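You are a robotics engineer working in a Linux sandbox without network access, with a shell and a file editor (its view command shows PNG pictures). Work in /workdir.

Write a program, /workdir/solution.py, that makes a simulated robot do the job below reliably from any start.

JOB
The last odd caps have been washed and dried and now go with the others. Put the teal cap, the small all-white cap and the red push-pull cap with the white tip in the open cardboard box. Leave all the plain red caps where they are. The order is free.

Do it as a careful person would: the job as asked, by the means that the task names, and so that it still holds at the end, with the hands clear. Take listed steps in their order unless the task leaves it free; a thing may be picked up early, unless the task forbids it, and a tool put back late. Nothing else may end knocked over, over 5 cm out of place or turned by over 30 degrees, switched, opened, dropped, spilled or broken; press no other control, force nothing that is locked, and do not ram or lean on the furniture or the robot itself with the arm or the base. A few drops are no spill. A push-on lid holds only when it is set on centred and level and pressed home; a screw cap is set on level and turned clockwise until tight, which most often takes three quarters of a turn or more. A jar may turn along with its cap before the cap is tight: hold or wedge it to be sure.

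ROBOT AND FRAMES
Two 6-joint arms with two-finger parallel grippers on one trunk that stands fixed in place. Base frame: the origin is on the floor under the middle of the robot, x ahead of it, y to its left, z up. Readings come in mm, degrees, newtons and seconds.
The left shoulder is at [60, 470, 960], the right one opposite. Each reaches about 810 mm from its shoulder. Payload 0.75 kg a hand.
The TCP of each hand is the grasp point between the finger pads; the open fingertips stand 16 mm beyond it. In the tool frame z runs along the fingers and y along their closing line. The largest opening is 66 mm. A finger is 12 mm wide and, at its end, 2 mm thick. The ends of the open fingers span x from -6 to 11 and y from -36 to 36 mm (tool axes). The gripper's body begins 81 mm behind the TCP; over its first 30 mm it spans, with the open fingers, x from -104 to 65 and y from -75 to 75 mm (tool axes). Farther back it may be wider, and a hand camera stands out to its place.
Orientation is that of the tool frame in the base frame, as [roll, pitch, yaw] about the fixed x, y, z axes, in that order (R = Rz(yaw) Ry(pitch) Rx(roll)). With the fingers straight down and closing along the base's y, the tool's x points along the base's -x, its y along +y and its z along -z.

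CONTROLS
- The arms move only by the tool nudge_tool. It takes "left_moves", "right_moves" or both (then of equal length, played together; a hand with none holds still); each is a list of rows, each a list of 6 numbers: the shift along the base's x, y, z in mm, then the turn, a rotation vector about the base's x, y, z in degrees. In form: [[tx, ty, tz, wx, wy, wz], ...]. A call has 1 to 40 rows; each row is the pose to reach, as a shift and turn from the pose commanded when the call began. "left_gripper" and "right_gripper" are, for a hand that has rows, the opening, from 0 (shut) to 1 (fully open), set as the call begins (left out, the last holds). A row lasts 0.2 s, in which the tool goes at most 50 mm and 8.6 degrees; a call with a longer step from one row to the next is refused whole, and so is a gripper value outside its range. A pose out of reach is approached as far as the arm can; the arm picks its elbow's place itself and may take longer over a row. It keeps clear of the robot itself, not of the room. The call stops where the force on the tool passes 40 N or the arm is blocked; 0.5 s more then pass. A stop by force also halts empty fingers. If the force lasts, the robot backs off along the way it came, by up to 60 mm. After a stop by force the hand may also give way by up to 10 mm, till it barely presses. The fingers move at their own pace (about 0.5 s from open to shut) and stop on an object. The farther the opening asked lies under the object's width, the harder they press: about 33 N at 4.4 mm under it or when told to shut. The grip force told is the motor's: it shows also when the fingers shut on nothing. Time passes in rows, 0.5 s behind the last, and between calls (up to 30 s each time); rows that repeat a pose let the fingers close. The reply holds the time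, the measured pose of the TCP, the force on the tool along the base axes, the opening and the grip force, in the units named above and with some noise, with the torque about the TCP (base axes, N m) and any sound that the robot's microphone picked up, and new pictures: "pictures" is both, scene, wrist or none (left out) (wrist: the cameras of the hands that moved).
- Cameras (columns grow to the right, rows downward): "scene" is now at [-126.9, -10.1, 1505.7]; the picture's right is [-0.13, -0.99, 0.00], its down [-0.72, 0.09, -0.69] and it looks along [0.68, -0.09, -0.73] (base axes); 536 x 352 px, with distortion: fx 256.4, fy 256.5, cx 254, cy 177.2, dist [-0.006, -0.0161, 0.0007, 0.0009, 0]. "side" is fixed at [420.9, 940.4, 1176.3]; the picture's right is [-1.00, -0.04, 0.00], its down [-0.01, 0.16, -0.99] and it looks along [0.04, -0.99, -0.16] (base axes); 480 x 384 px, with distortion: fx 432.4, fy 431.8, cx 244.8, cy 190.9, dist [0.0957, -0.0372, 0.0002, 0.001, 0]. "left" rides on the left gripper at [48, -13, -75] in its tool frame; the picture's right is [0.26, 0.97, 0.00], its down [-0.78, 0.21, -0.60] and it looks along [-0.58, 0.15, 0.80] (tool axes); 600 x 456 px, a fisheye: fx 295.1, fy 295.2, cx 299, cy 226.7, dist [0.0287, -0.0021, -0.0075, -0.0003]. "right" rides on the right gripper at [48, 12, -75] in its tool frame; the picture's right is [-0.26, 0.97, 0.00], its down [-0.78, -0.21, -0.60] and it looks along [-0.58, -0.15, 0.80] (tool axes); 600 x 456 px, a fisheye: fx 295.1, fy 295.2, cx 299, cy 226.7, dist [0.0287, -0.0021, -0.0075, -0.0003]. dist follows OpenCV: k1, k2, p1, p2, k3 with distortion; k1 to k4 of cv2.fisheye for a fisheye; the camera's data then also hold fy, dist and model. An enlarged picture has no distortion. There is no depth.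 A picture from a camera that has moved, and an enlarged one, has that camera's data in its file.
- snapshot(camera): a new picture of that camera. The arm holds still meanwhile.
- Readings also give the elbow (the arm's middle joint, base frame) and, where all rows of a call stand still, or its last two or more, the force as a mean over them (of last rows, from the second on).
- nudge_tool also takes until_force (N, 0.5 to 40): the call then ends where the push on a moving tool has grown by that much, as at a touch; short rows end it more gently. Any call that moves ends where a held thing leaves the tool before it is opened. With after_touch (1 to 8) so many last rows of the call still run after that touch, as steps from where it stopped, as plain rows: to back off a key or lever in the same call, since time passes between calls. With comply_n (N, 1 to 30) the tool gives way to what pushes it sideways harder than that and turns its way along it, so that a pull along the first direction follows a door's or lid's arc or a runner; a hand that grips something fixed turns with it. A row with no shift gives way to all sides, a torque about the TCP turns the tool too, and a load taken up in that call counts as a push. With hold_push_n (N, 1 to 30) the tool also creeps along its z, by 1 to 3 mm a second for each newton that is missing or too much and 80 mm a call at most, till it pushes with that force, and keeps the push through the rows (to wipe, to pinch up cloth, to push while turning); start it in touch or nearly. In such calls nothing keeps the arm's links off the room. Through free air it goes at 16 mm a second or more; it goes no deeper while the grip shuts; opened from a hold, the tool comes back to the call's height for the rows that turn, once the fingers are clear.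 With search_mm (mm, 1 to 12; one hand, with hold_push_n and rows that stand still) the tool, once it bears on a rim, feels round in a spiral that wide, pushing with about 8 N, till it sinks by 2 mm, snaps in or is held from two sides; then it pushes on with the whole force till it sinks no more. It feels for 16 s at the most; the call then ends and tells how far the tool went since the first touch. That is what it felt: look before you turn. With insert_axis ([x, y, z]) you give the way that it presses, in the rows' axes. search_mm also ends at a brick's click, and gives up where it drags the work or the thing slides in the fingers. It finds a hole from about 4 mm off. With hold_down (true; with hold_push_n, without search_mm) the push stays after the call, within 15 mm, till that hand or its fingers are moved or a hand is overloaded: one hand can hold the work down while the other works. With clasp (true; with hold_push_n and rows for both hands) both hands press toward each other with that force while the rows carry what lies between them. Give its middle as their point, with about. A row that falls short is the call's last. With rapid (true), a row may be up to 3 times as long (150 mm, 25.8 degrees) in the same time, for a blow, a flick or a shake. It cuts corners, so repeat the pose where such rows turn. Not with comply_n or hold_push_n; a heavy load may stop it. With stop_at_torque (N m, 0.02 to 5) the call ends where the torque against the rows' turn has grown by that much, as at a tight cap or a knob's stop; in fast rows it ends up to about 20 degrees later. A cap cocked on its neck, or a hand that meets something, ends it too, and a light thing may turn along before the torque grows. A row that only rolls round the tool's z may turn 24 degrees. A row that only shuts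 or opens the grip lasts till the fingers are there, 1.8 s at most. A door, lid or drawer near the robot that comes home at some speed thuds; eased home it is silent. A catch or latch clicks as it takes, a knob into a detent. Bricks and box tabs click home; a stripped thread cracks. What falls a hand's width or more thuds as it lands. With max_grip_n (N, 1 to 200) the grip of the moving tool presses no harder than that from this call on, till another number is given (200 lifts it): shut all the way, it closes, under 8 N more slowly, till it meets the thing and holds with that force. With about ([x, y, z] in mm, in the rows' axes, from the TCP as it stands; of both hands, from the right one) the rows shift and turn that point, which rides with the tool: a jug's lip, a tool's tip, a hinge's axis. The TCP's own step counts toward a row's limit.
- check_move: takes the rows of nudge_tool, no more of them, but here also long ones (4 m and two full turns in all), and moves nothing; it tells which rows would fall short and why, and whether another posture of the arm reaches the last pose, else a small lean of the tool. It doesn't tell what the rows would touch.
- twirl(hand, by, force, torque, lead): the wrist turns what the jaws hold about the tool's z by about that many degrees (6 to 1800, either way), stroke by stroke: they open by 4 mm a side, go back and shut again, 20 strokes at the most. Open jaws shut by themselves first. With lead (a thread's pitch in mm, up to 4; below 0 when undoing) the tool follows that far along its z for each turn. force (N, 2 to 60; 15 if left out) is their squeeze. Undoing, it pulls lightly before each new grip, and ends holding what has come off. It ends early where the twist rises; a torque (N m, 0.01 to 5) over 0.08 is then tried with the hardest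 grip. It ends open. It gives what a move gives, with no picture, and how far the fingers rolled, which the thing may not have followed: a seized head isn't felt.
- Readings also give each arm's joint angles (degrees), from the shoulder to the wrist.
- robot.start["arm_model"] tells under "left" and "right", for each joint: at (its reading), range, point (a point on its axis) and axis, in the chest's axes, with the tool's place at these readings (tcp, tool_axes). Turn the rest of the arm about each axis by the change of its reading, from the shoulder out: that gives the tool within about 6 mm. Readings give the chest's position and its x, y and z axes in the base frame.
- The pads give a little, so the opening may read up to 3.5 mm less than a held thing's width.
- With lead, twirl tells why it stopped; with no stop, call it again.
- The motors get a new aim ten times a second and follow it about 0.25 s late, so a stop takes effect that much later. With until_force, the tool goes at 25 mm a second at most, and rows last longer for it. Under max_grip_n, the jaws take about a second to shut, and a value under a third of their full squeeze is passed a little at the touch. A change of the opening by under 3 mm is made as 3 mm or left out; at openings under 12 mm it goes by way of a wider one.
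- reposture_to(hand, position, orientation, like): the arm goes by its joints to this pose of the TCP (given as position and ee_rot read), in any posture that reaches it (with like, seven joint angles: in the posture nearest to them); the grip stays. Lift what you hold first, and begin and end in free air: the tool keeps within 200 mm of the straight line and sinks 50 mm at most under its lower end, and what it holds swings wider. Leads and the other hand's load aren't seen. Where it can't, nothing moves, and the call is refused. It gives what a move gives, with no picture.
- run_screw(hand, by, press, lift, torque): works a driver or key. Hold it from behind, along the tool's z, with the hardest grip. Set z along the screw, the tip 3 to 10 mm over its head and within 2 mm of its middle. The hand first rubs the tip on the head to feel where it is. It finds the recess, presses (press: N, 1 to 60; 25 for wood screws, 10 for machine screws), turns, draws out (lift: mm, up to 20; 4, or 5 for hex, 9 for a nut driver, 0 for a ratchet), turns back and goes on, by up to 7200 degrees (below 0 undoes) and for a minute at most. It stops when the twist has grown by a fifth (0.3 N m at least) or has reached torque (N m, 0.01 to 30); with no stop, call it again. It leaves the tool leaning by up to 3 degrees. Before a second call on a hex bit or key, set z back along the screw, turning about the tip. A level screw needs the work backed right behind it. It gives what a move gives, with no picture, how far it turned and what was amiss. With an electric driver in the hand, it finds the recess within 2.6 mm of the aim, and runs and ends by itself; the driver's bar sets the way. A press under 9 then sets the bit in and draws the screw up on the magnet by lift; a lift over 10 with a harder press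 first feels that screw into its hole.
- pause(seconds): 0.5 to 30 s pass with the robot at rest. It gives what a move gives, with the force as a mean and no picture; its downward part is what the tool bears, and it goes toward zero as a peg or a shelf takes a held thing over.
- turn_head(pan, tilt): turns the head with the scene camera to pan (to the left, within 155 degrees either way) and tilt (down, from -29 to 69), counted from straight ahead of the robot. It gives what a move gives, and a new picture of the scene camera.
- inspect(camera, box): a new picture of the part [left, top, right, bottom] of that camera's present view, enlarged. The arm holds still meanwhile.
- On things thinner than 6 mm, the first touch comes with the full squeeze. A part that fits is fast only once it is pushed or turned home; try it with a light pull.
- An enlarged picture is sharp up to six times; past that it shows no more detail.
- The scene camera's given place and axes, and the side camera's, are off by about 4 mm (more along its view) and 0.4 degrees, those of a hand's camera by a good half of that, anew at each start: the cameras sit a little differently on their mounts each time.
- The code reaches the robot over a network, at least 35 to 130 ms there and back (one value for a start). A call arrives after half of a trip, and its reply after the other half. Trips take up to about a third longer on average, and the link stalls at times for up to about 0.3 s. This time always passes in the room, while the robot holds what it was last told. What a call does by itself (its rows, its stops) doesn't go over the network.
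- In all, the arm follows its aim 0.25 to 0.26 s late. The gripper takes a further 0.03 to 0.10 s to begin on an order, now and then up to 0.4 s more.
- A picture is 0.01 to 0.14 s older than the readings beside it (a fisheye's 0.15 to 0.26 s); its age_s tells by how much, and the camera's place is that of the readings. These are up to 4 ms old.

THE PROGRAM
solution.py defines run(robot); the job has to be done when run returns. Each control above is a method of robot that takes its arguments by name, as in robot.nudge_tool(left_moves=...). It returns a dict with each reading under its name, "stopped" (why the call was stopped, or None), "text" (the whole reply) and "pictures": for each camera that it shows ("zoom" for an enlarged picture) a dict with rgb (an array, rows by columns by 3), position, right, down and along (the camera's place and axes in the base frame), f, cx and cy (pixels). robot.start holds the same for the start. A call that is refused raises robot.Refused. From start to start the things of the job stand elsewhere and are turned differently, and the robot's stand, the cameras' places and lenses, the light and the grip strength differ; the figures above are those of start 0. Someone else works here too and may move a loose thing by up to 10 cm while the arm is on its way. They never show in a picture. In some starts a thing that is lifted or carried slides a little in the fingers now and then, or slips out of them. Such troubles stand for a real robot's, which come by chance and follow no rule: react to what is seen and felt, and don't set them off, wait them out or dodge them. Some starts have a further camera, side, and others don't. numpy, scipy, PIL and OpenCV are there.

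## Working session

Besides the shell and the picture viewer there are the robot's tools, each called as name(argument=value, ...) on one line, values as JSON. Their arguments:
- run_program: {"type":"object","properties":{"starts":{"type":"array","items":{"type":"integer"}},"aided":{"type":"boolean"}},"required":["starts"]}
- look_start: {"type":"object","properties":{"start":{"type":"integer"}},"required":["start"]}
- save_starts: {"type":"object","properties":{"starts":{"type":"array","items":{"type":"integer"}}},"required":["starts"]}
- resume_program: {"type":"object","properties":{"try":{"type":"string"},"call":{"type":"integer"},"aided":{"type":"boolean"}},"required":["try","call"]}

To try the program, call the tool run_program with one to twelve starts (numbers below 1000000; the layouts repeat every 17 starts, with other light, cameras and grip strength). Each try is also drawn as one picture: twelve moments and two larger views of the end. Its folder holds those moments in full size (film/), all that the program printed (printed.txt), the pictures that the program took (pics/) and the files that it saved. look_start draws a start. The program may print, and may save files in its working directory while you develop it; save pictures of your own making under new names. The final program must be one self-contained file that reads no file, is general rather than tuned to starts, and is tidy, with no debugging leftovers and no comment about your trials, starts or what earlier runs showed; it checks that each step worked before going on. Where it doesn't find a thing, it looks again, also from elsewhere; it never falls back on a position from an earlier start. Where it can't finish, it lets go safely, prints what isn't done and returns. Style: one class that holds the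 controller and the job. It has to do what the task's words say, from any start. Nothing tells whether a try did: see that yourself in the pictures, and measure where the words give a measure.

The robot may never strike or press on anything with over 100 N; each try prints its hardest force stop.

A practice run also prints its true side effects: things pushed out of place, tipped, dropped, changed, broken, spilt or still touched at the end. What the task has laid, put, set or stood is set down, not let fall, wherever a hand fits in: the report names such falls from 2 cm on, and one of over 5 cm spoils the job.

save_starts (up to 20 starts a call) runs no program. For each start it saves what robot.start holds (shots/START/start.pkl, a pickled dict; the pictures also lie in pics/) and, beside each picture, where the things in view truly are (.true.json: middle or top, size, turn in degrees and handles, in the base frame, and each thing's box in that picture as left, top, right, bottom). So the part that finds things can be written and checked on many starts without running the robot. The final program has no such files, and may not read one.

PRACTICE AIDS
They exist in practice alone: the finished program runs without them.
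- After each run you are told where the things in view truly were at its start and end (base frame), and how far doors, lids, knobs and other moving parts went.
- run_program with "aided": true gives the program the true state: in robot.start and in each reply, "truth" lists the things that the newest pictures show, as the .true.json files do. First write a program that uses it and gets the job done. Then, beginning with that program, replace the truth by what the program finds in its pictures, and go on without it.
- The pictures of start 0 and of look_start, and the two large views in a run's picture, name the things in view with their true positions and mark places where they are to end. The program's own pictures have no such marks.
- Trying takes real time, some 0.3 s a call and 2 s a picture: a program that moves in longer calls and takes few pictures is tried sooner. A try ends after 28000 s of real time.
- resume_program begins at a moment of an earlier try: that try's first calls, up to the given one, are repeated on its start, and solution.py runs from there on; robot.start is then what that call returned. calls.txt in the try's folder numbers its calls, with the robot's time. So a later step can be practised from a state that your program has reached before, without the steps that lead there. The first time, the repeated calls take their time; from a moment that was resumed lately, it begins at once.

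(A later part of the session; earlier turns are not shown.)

run_program(starts=[200,201,202,203,204,205,206,207,208,209,210,211])

```text
start 200: the program ran to its end; ended at 169 s after 96 calls; force stops 0; side effects: none; picture: runs/017_start200/film.png
truly, at the start (base frame, mm): brown bottle cap middle [430.0, 140.0, 728.0], turned -180.0 degrees; cardboard box middle [601.0, 55.0, 867.0], turned 180.0 degrees; washed bottle cap middle [444.0, 1.0, 730.0], turned 107.0 degrees; push-pull cap middle [392.0, -49.0, 739.0], turned -168.0 degrees; marked box flap middle [524.0, 69.0, 955.0], turned to -0.0 degrees (shut 75.0, open 170.0); front box flap middle [616.0, 190.0, 962.0], turned to -0.0 degrees (shut 75.0, open 170.0)
truly, at the end (base frame, mm): brown bottle cap middle [627.0, 107.0, 732.0], turned 127.0 degrees; cardboard box middle [601.0, 55.0, 867.0], turned -180.0 degrees; washed bottle cap middle [654.0, 130.0, 737.0], turned 49.0 degrees; push-pull cap middle [599.0, 121.0, 743.0], turned -141.0 degrees
truly, parts that move: marked box flap turns from 75 (shut) to 170 (open) degrees: -0 at the start, -0 to -0 on the way, -0 at the end; front box flap turns from 75 (shut) to 170 (open) degrees: -0 at the start, -0 to -0 on the way, -0 at the end; back box flap turns from 75 (shut) to 170 (open) degrees: -0 at the start, -0 to -0 on the way, -0 at the end; outer box flap turns from 250 (shut) to 0 (open) degrees: -0 at the start, -0 to -0 on the way, -0 at the end; green bucket handle turns from 0 (shut) to 256 (open) degrees: -0 at the start, -0 to -0 on the way, -0 at the end
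The push-pull cap is in the box.
The teal cap is in the box.
The all-white cap is in the box.

start 201: the program ran to its end; ended at 180 s after 96 calls; force stops 0; side effects: none; picture: runs/017_start201/film.png
truly, at the start (base frame, mm): brown bottle cap middle [380.0, 40.0, 728.0], turned 180.0 degrees; cardboard box middle [551.0, -45.0, 867.0], turned 180.0 degrees; washed bottle cap middle [394.0, -187.0, 730.0], turned 148.0 degrees; push-pull cap middle [344.0, -128.0, 739.0], turned 0.0 degrees; marked box flap middle [474.0, -31.0, 955.0], turned to -0.0 degrees (shut 75.0, open 170.0); back box flap middle [564.0, -155.0, 962.0], turned to -0.0 degrees (shut 75.0, open 170.0)
truly, at the end (base frame, mm): brown bottle cap middle [570.0, 7.0, 732.0], turned -47.0 degrees; cardboard box middle [551.0, -45.0, 867.0], turned 180.0 degrees; washed bottle cap middle [553.0, 29.0, 737.0], turned -180.0 degrees; push-pull cap middle [599.0, 1.0, 738.0], turned -32.0 degrees
truly, parts that move: marked box flap turns from 75 (shut) to 170 (open) degrees: -0 at the start, -0 to -0 on the way, -0 at the end; back box flap turns from 75 (shut) to 170 (open) degrees: -0 at the start, -0 to -0 on the way, -0 at the end; front box flap turns from 75 (shut) to 170 (open) degrees: -0 at the start, -0 to -0 on the way, -0 at the end; outer box flap turns from 250 (shut) to 0 (open) degrees: -0 at the start, -0 to -0 on the way, -0 at the end; green bucket handle turns from 0 (shut) to 256 (open) degrees: -0 at the start, -0 to -0 on the way, -0 at the end; white bucket handle turns from 0 (shut) to 256 (open) degrees: -0 at the start, -0 to -0 on the way, -0 at the end
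The push-pull cap is in the box.
The teal cap is in the box.
The all-white cap is in the box.

start 202: the program ran to its end; ended at 175 s after 95 calls; force stops 0; side effects: none; picture: runs/017_start202/film.png
truly, at the start (base frame, mm): brown bottle cap middle [380.0, 90.0, 728.0], turned 180.0 degrees; cardboard box middle [551.0, 5.0, 867.0], turned 180.0 degrees; washed bottle cap middle [346.0, -82.0, 730.0], turned 117.0 degrees; push-pull cap middle [355.0, -131.0, 739.0], turned 63.0 degrees; marked box flap middle [474.0, 19.0, 955.0], turned to -0.0 degrees (shut 75.0, open 170.0); back box flap middle [564.0, -105.0, 962.0], turned to -0.0 degrees (shut 75.0, open 170.0)
truly, at the end (base frame, mm): brown bottle cap middle [563.0, 50.0, 732.0], turned 121.0 degrees; cardboard box middle [551.0, 5.0, 867.0], turned 180.0 degrees; washed bottle cap middle [543.0, 67.0, 737.0], turned 14.0 degrees; push-pull cap middle [589.0, 39.0, 738.0], turned 147.0 degrees
truly, parts that move: marked box flap turns from 75 (shut) to 170 (open) degrees: -0 at the start, -0 to -0 on the way, -0 at the end; back box flap turns from 75 (shut) to 170 (open) degrees: -0 at the start, -0 to -0 on the way, -0 at the end; outer box flap turns from 250 (shut) to 0 (open) degrees: -0 at the start, -0 to -0 on the way, -0 at the end; front box flap turns from 75 (shut) to 170 (open) degrees: -0 at the start, -0 to -0 on the way, -0 at the end; green bucket handle turns from 0 (shut) to 256 (open) degrees: -0 at the start, -0 to -0 on the way, -0 at the end; white bucket handle turns from 0 (shut) to 256 (open) degrees: -0 at the start, -0 to -0 on the way, -0 at the end
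The push-pull cap is in the box.
The teal cap is in the box.
The all-white cap is in the box.

start 203: the program ran to its end; ended at 159 s after 90 calls; force stops 0; side effects: none; picture: runs/017_start203/film.png
truly, at the start (base frame, mm): brown bottle cap middle [430.0, 40.0, 728.0], turned -180.0 degrees; cardboard box middle [601.0, -45.0, 867.0], turned 180.0 degrees; washed bottle cap middle [386.0, -92.0, 730.0], turned 15.0 degrees; push-pull cap middle [446.0, -117.0, 739.0], turned -158.0 degrees
truly, at the end (base frame, mm): brown bottle cap middle [629.0, 11.0, 732.0], turned -28.0 degrees; cardboard box middle [601.0, -45.0, 867.0], turned -180.0 degrees; washed bottle cap middle [527.0, 8.0, 737.0], turned -81.0 degrees; push-pull cap middle [635.0, 67.0, 738.0], turned -76.0 degrees
truly, parts that move: marked box flap turns from 75 (shut) to 170 (open) degrees: -0 at the start, -0 to -0 on the way, -0 at the end; front box flap turns from 75 (shut) to 170 (open) degrees: -0 at the start, -0 to -0 on the way, -0 at the end; back box flap turns from 75 (shut) to 170 (open) degrees: -0 at the start, -0 to -0 on the way, -0 at the end; outer box flap turns from 250 (shut) to 0 (open) degrees: -0 at the start, -0 to -0 on the way, -0 at the end; green bucket handle turns from 0 (shut) to 256 (open) degrees: -0 at the start, -0 to -0 on the way, -0 at the end
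The push-pull cap is in the box.
The teal cap is in the box.
The all-white cap is in the box.

start 204: the program ran to its end; ended at 162 s after 94 calls; force stops 0; side effects: none; picture: runs/017_start204/film.png
truly, at the start (base frame, mm): brown bottle cap middle [430.0, 90.0, 728.0], turned -180.0 degrees; cardboard box middle [601.0, 5.0, 867.0], turned 180.0 degrees; washed bottle cap middle [392.0, -48.0, 730.0], turned -135.0 degrees; push-pull cap middle [447.0, -105.0, 739.0], turned -162.0 degrees
truly, at the end (base frame, mm): brown bottle cap middle [647.0, 50.0, 732.0], turned -63.0 degrees; cardboard box middle [601.0, 5.0, 867.0], turned 180.0 degrees; washed bottle cap middle [563.0, 102.0, 737.0], turned -117.0 degrees; push-pull cap middle [628.0, 102.0, 738.0], turned -47.0 degrees
truly, parts that move: marked box flap turns from 75 (shut) to 170 (open) degrees: -0 at the start, -0 to -0 on the way, -0 at the end; front box flap turns from 75 (shut) to 170 (open) degrees: -0 at the start, -0 to -0 on the way, -0 at the end; outer box flap turns from 250 (shut) to 0 (open) degrees: -0 at the start, -0 to -0 on the way, -0 at the end; back box flap turns from 75 (shut) to 170 (open) degrees: -0 at the start, -0 to -0 on the way, -0 at the end; green bucket handle turns from 0 (shut) to 256 (open) degrees: -0 at the start, -0 to -0 on the way, -0 at the end
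The push-pull cap is in the box.
The teal cap is in the box.
The all-white cap is in the box.

start 205: the program ran to its end; ended at 170 s after 89 calls; force stops 0; side effects: none; picture: runs/017_start205/film.png
truly, at the start (base frame, mm): brown bottle cap middle [380.0, 90.0, 728.0], turned -180.0 degrees; cardboard box middle [551.0, 5.0, 867.0], turned 180.0 degrees; washed bottle cap middle [362.0, -133.0, 730.0], turned -175.0 degrees; push-pull cap middle [383.0, -77.0, 739.0], turned 64.0 degrees
truly, at the end (base frame, mm): brown bottle cap middle [632.0, 12.0, 732.0], turned -8.0 degrees; cardboard box middle [551.0, 5.0, 867.0], turned -180.0 degrees; washed bottle cap middle [512.0, 63.0, 737.0], turned -39.0 degrees; push-pull cap middle [591.0, 35.0, 743.0], turned 87.0 degrees
truly, parts that move: marked box flap turns from 75 (shut) to 170 (open) degrees: -0 at the start, -0 to -0 on the way, -0 at the end; back box flap turns from 75 (shut) to 170 (open) degrees: -0 at the start, -0 to -0 on the way, -0 at the end; outer box flap turns from 250 (shut) to 0 (open) degrees: -0 at the start, -0 to -0 on the way, -0 at the end; front box flap turns from 75 (shut) to 170 (open) degrees: -0 at the start, -0 to -0 on the way, -0 at the end; green bucket handle turns from 0 (shut) to 256 (open) degrees: -0 at the start, -0 to -0 on the way, -0 at the end; white bucket handle turns from 0 (shut) to 256 (open) degrees: -0 at the start, -0 to -0 on the way, -0 at the end
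The push-pull cap is in the box.
The teal cap is in the box.
The all-white cap is in the box.

start 206: the program ran to its end; ended at 167 s after 94 calls; force stops 0; side effects: none; picture: runs/017_start206/film.png
truly, at the start (base frame, mm): brown bottle cap middle [380.0, 90.0, 728.0], turned 180.0 degrees; cardboard box middle [551.0, 5.0, 867.0], turned 180.0 degrees; washed bottle cap middle [394.0, -29.0, 730.0], turned -80.0 degrees; push-pull cap middle [379.0, -80.0, 739.0], turned 73.0 degrees; marked box flap middle [474.0, 19.0, 955.0], turned to -0.0 degrees (shut 75.0, open 170.0); back box flap middle [564.0, -105.0, 962.0], turned to -0.0 degrees (shut 75.0, open 170.0)
truly, at the end (base frame, mm): brown bottle cap middle [563.0, 61.0, 732.0], turned 92.0 degrees; cardboard box middle [551.0, 5.0, 867.0], turned 180.0 degrees; washed bottle cap middle [519.0, 69.0, 737.0], turned -82.0 degrees; push-pull cap middle [582.0, 119.0, 738.0], turned -75.0 degrees
truly, parts that move: marked box flap turns from 75 (shut) to 170 (open) degrees: -0 at the start, -0 to -0 on the way, -0 at the end; back box flap turns from 75 (shut) to 170 (open) degrees: -0 at the start, -0 to -0 on the way, -0 at the end; outer box flap turns from 250 (shut) to 0 (open) degrees: -0 at the start, -0 to -0 on the way, -0 at the end; front box flap turns from 75 (shut) to 170 (open) degrees: -0 at the start, -0 to -0 on the way, -0 at the end; green bucket handle turns from 0 (shut) to 256 (open) degrees: -0 at the start, -0 to -0 on the way, -0 at the end
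The push-pull cap is in the box.
The teal cap is in the box.
The all-white cap is in the box.

start 207: the program ran to its end; ended at 218 s after 121 calls; force stops 0; side effects: none; picture: runs/017_start207/film.png
truly, at the start (base frame, mm): brown bottle cap middle [430.0, 90.0, 728.0], turned -180.0 degrees; cardboard box middle [601.0, 5.0, 867.0], turned 180.0 degrees; washed bottle cap middle [384.0, -29.0, 730.0], turned -96.0 degrees; push-pull cap middle [400.0, -106.0, 739.0], turned -130.0 degrees
truly, at the end (base frame, mm): brown bottle cap middle [599.0, 65.0, 732.0], turned 148.0 degrees; cardboard box middle [601.0, 5.0, 867.0], turned -180.0 degrees; washed bottle cap middle [658.0, 12.0, 737.0], turned -87.0 degrees; push-pull cap middle [688.0, 4.0, 744.0], turned -126.0 degrees
truly, parts that move: marked box flap turns from 75 (shut) to 170 (open) degrees: -0 at the start, -0 to -0 on the way, -0 at the end; front box flap turns from 75 (shut) to 170 (open) degrees: -0 at the start, -0 to -0 on the way, -0 at the end; back box flap turns from 75 (shut) to 170 (open) degrees: -0 at the start, -0 to -0 on the way, -0 at the end; outer box flap turns from 250 (shut) to 0 (open) degrees: -0 at the start, -0 to -0 on the way, -0 at the end; green bucket handle turns from 0 (shut) to 256 (open) degrees: -0 at the start, -0 to -0 on the way, -0 at the end
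The push-pull cap was let go over the box, but was not seen inside it.
The teal cap is in the box.
The all-white cap is in the box.

start 208: the program ran to its end; ended at 172 s after 95 calls; force stops 0; side effects: none; picture: runs/017_start208/film.png
truly, at the start (base frame, mm): brown bottle cap middle [380.0, 90.0, 728.0], turned -180.0 degrees; cardboard box middle [551.0, 5.0, 867.0], turned 180.0 degrees; washed bottle cap middle [403.0, -105.0, 730.0], turned 180.0 degrees; push-pull cap middle [338.0, -99.0, 739.0], turned 150.0 degrees
truly, at the end (base frame, mm): brown bottle cap middle [602.0, 55.0, 732.0], turned 138.0 degrees; cardboard box middle [551.0, 5.0, 867.0], turned -180.0 degrees; washed bottle cap middle [642.0, 98.0, 736.0], turned -107.0 degrees; push-pull cap middle [537.0, 81.0, 743.0], turned 163.0 degrees
truly, parts that move: marked box flap turns from 75 (shut) to 170 (open) degrees: -0 at the start, -0 to -0 on the way, -0 at the end; back box flap turns from 75 (shut) to 170 (open) degrees: -0 at the start, -0 to -0 on the way, -0 at the end; front box flap turns from 75 (shut) to 170 (open) degrees: -0 at the start, -0 to -0 on the way, -0 at the end; outer box flap turns from 250 (shut) to 0 (open) degrees: -0 at the start, -0 to -0 on the way, -0 at the end; green bucket handle turns from 0 (shut) to 256 (open) degrees: -0 at the start, -0 to -0 on the way, -0 at the end
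The push-pull cap is in the box.
The teal cap is in the box.
The all-white cap is in the box.

start 209: the program ran to its end; ended at 197 s after 109 calls; force stops 0; side effects: none; picture: runs/017_start209/film.png
truly, at the start (base frame, mm): brown bottle cap middle [430.0, 90.0, 728.0], turned -180.0 degrees; cardboard box middle [601.0, 5.0, 867.0], turned 180.0 degrees; washed bottle cap middle [453.0, -29.0, 730.0], turned -112.0 degrees; push-pull cap middle [412.0, -117.0, 739.0], turned -38.0 degrees
truly, at the end (base frame, mm): brown bottle cap middle [611.0, 65.0, 732.0], turned 135.0 degrees; cardboard box middle [601.0, 5.0, 867.0], turned 180.0 degrees; washed bottle cap middle [588.0, 86.0, 734.0], turned -97.0 degrees; push-pull cap middle [640.0, 13.0, 738.0], turned -97.0 degrees
truly, parts that move: marked box flap turns from 75 (shut) to 170 (open) degrees: -0 at the start, -0 to -0 on the way, -0 at the end; front box flap turns from 75 (shut) to 170 (open) degrees: -0 at the start, -0 to -0 on the way, -0 at the end; outer box flap turns from 250 (shut) to 0 (open) degrees: -0 at the start, -0 to -0 on the way, -0 at the end; back box flap turns from 75 (shut) to 170 (open) degrees: -0 at the start, -0 to -0 on the way, -0 at the end; green bucket handle turns from 0 (shut) to 256 (open) degrees: -0 at the start, -0 to -0 on the way, -0 at the end
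The push-pull cap is in the box.
The teal cap is in the box.
The all-white cap is in the box.

start 210: the program ran to its end; ended at 177 s after 95 calls; force stops 0; side effects: none; picture: runs/017_start210/film.png
truly, at the start (base frame, mm): brown bottle cap middle [430.0, 40.0, 728.0], turned 180.0 degrees; cardboard box middle [601.0, -45.0, 867.0], turned 180.0 degrees; washed bottle cap middle [395.0, -118.0, 730.0], turned 139.0 degrees; push-pull cap middle [447.0, -72.0, 739.0], turned 68.0 degrees; marked box flap middle [524.0, -31.0, 955.0], turned to -0.0 degrees (shut 75.0, open 170.0); back box flap middle [614.0, -155.0, 962.0], turned to -0.0 degrees (shut 75.0, open 170.0)
truly, at the end (base frame, mm): brown bottle cap middle [630.0, -15.0, 732.0], turned -57.0 degrees; cardboard box middle [601.0, -45.0, 867.0], turned 180.0 degrees; washed bottle cap middle [519.0, -51.0, 737.0], turned 128.0 degrees; push-pull cap middle [678.0, -34.0, 738.0], turned 67.0 degrees
truly, parts that move: marked box flap turns from 75 (shut) to 170 (open) degrees: -0 at the start, -0 to -0 on the way, -0 at the end; back box flap turns from 75 (shut) to 170 (open) degrees: -0 at the start, -0 to -0 on the way, -0 at the end; front box flap turns from 75 (shut) to 170 (open) degrees: -0 at the start, -0 to -0 on the way, -0 at the end; outer box flap turns from 250 (shut) to 0 (open) degrees: -0 at the start, -0 to -0 on the way, -0 at the end; green bucket handle turns from 0 (shut) to 256 (open) degrees: -0 at the start, -0 to -0 on the way, -0 at the end; white bucket handle turns from 0 (shut) to 256 (open) degrees: -0 at the start, -0 to -0 on the way, -0 at the end
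The push-pull cap is in the box.
The teal cap is in the box.
The all-white cap is in the box.

start 211: the program ran to its end; ended at 197 s after 109 calls; force stops 0; side effects: none; picture: runs/017_start211/film.png
truly, at the start (base frame, mm): brown bottle cap middle [430.0, 90.0, 728.0], turned -180.0 degrees; cardboard box middle [601.0, 5.0, 867.0], turned 180.0 degrees; washed bottle cap middle [443.0, -124.0, 730.0], turned 36.0 degrees; push-pull cap middle [402.0, -76.0, 739.0], turned -165.0 degrees; marked box flap middle [524.0, 19.0, 955.0], turned to -0.0 degrees (shut 75.0, open 170.0); back box flap middle [614.0, -105.0, 962.0], turned to -0.0 degrees (shut 75.0, open 170.0)
truly, at the end (base frame, mm): brown bottle cap middle [659.0, 49.0, 732.0], turned -33.0 degrees; cardboard box middle [601.0, 5.0, 867.0], turned -180.0 degrees; washed bottle cap middle [521.0, -17.0, 736.0], turned 138.0 degrees; push-pull cap middle [664.0, 49.0, 750.0], turned -73.0 degrees
truly, parts that move: marked box flap turns from 75 (shut) to 170 (open) degrees: -0 at the start, -0 to -0 on the way, -0 at the end; back box flap turns from 75 (shut) to 170 (open) degrees: -0 at the start, -0 to -0 on the way, -0 at the end; front box flap turns from 75 (shut) to 170 (open) degrees: -0 at the start, -0 to -0 on the way, -0 at the end; outer box flap turns from 250 (shut) to 0 (open) degrees: -0 at the start, -0 to -0 on the way, -0 at the end; green bucket handle turns from 0 (shut) to 256 (open) degrees: -0 at the start, -0 to -0 on the way, -0 at the end; white bucket handle turns from 0 (shut) to 256 (open) degrees: -0 at the start, -0 to -0 on the way, -0 at the end
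The push-pull cap is in the box.
The teal cap is in the box.
The all-white cap is in the box.
```

View /workdir/runs/017_start207/film.png

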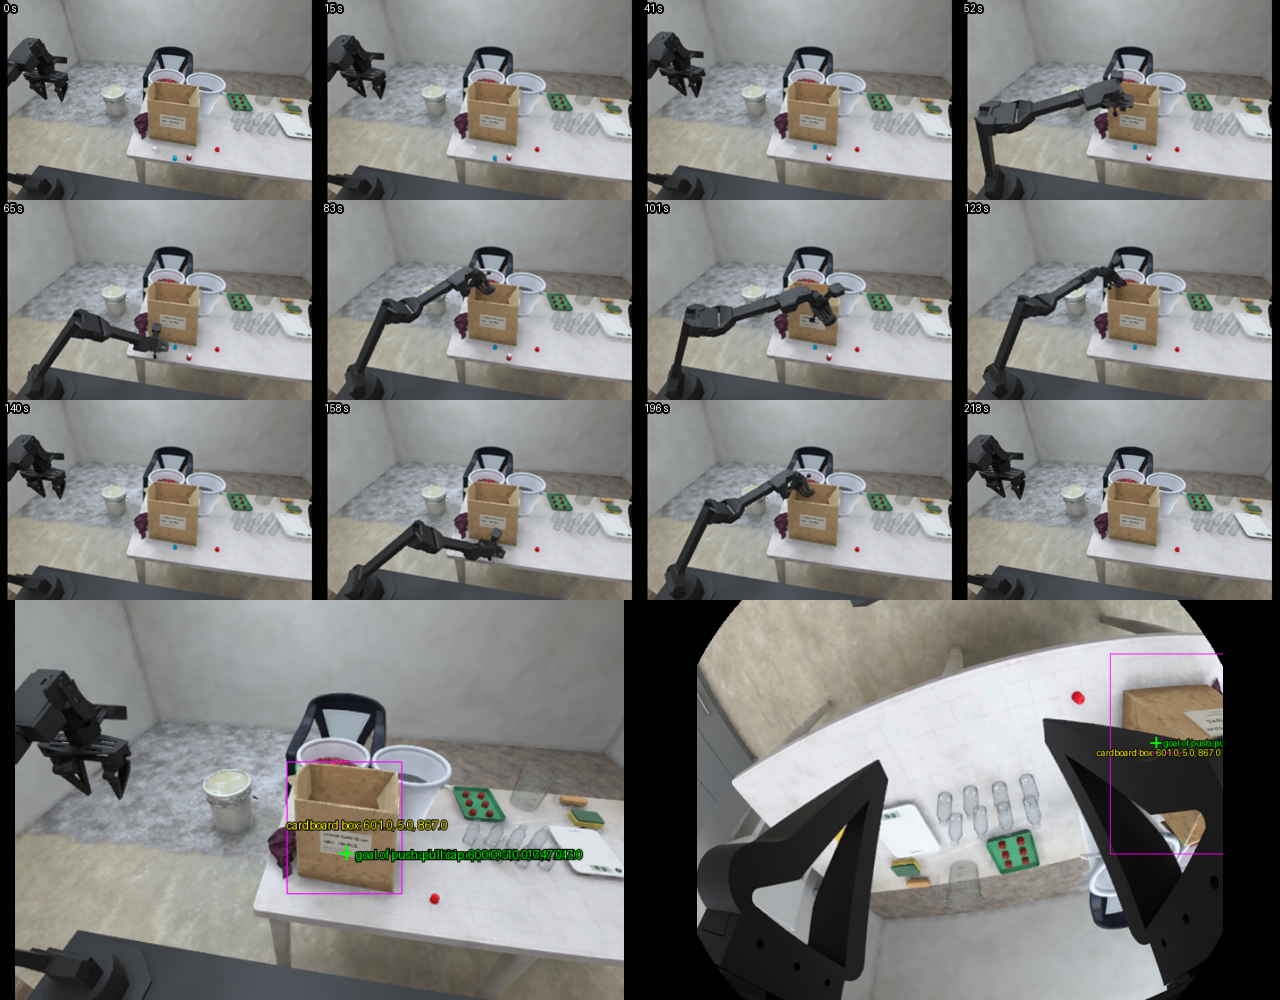

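```bash
cd /workdir && ls runs/017_start207 runs/017_start207/pics | head -120; cat runs/017_start207/calls.txt | cut -c1-110 | tail -50; ls runs/017_start211/pics | tail -8
```

```text
runs/017_start207:
calls.txt
film
film.png
pics
printed.txt
solution.py

runs/017_start207/pics:
000_left.json
000_left.png
000_right.json
000_right.png
000_scene.json
000_scene.png
000_side.json
000_side.png
001_zoom.json
001_zoom.png
006_zoom.json
006_zoom.png
009_zoom.json
009_zoom.png
010_zoom.json
010_zoom.png
011_zoom.json
011_zoom.png
012_zoom.json
012_zoom.png
013_zoom.json
013_zoom.png
014_zoom.json
014_zoom.png
019_zoom.json
019_zoom.png
021_zoom.json
021_zoom.png
024_zoom.json
024_zoom.png
028_zoom.json
028_zoom.png
029_zoom.json
029_zoom.png
030_zoom.json
030_zoom.png
031_zoom.json
031_zoom.png
032_zoom.json
032_zoom.png
033_zoom.json
033_zoom.png
039_zoom.json
039_zoom.png
041_zoom.json
041_zoom.png
044_zoom.json
044_zoom.png
046_zoom.json
046_zoom.png
054_zoom.json
054_zoom.png
056_zoom.json
056_zoom.png
063_zoom.json
063_zoom.png
066_zoom.json
066_zoom.png
067_zoom.json
067_zoom.png
068_zoom.json
068_zoom.png
069_zoom.json
069_zoom.png
070_zoom.json
070_zoom.png
075_zoom.json
075_zoom.png
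077_zoom.json
077_zoom.png
080_zoom.json
080_zoom.png
082_zoom.json
082_zoom.png
090_zoom.json
090_zoom.png
091_zoom.json
091_zoom.png
096_zoom.json
096_zoom.png
098_zoom.json
098_zoom.png
099_zoom.json
099_zoom.png
100_zoom.json
100_zoom.png
101_zoom.json
101_zoom.png
103_zoom.json
103_zoom.png
108_zoom.json
108_zoom.png
110_zoom.json
110_zoom.png
112_zoom.json
112_zoom.png
115_zoom.json
115_zoom.png
122_zoom.json
122_zoom.png
124_zoom.json
124_zoom.png
129_zoom.json
129_zoom.png
131_zoom.json
131_zoom.png
132_zoom.json
132_zoom.png
133_zoom.json
133_zoom.png
134_zoom.json
72 122.7 s nudge_tool
73 122.8 s inspect
74 122.9 s inspect
75 124.6 s nudge_tool
76 126.1 s nudge_tool
77 132.5 s nudge_tool
78 132.5 s inspect
79 138.6 s nudge_tool
80 138.6 s inspect
81 138.8 s inspect
82 139.0 s inspect
83 139.7 s inspect
84 140.2 s inspect
85 143.3 s nudge_tool
86 148.9 s nudge_tool
87 150.1 s nudge_tool
88 150.1 s inspect
89 153.6 s nudge_tool
90 153.6 s inspect
91 156.1 s nudge_tool
92 156.2 s inspect
93 158.0 s nudge_tool
94 158.1 s inspect
95 159.4 s nudge_tool
96 161.0 s nudge_tool
97 163.3 s nudge_tool
98 166.9 s nudge_tool
99 170.1 s nudge_tool
100 170.1 s inspect
101 171.5 s nudge_tool
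102 171.6 s inspect
103 173.2 s nudge_tool
104 174.8 s nudge_tool
105 181.2 s nudge_tool
106 181.2 s inspect
107 187.5 s nudge_tool
108 187.6 s inspect
109 187.7 s inspect
110 187.9 s inspect
111 188.7 s inspect
112 190.4 s nudge_tool
113 196.0 s nudge_tool
114 197.1 s nudge_tool
115 197.2 s inspect
116 203.5 s nudge_tool
117 204.8 s nudge_tool
118 210.6 s nudge_tool
119 211.7 s nudge_tool
120 211.8 s inspect
121 218.3 s nudge_tool
120_zoom.json
120_zoom.png
128_zoom.json
128_zoom.png
129_zoom.json
129_zoom.png
134_zoom.json
134_zoom.png
```

```bash
cd /workdir && python - <<'E'
import glob,cv2,numpy as np
ims=[]
for s in range(200,212):
    f=sorted(glob.glob(f'runs/017_start{s}/pics/*_zoom.png'))[-1]
    im=cv2.imread(f); im=cv2.resize(im,(420,420))
    cv2.putText(im,str(s),(6,24),0,0.8,(0,255,255),2); ims.append(im)
cv2.imwrite('dev/final_inside.png',np.vstack([np.hstack(ims[i:i+4]) for i in (0,4,8)]))
E
```

```text
(no output)
```

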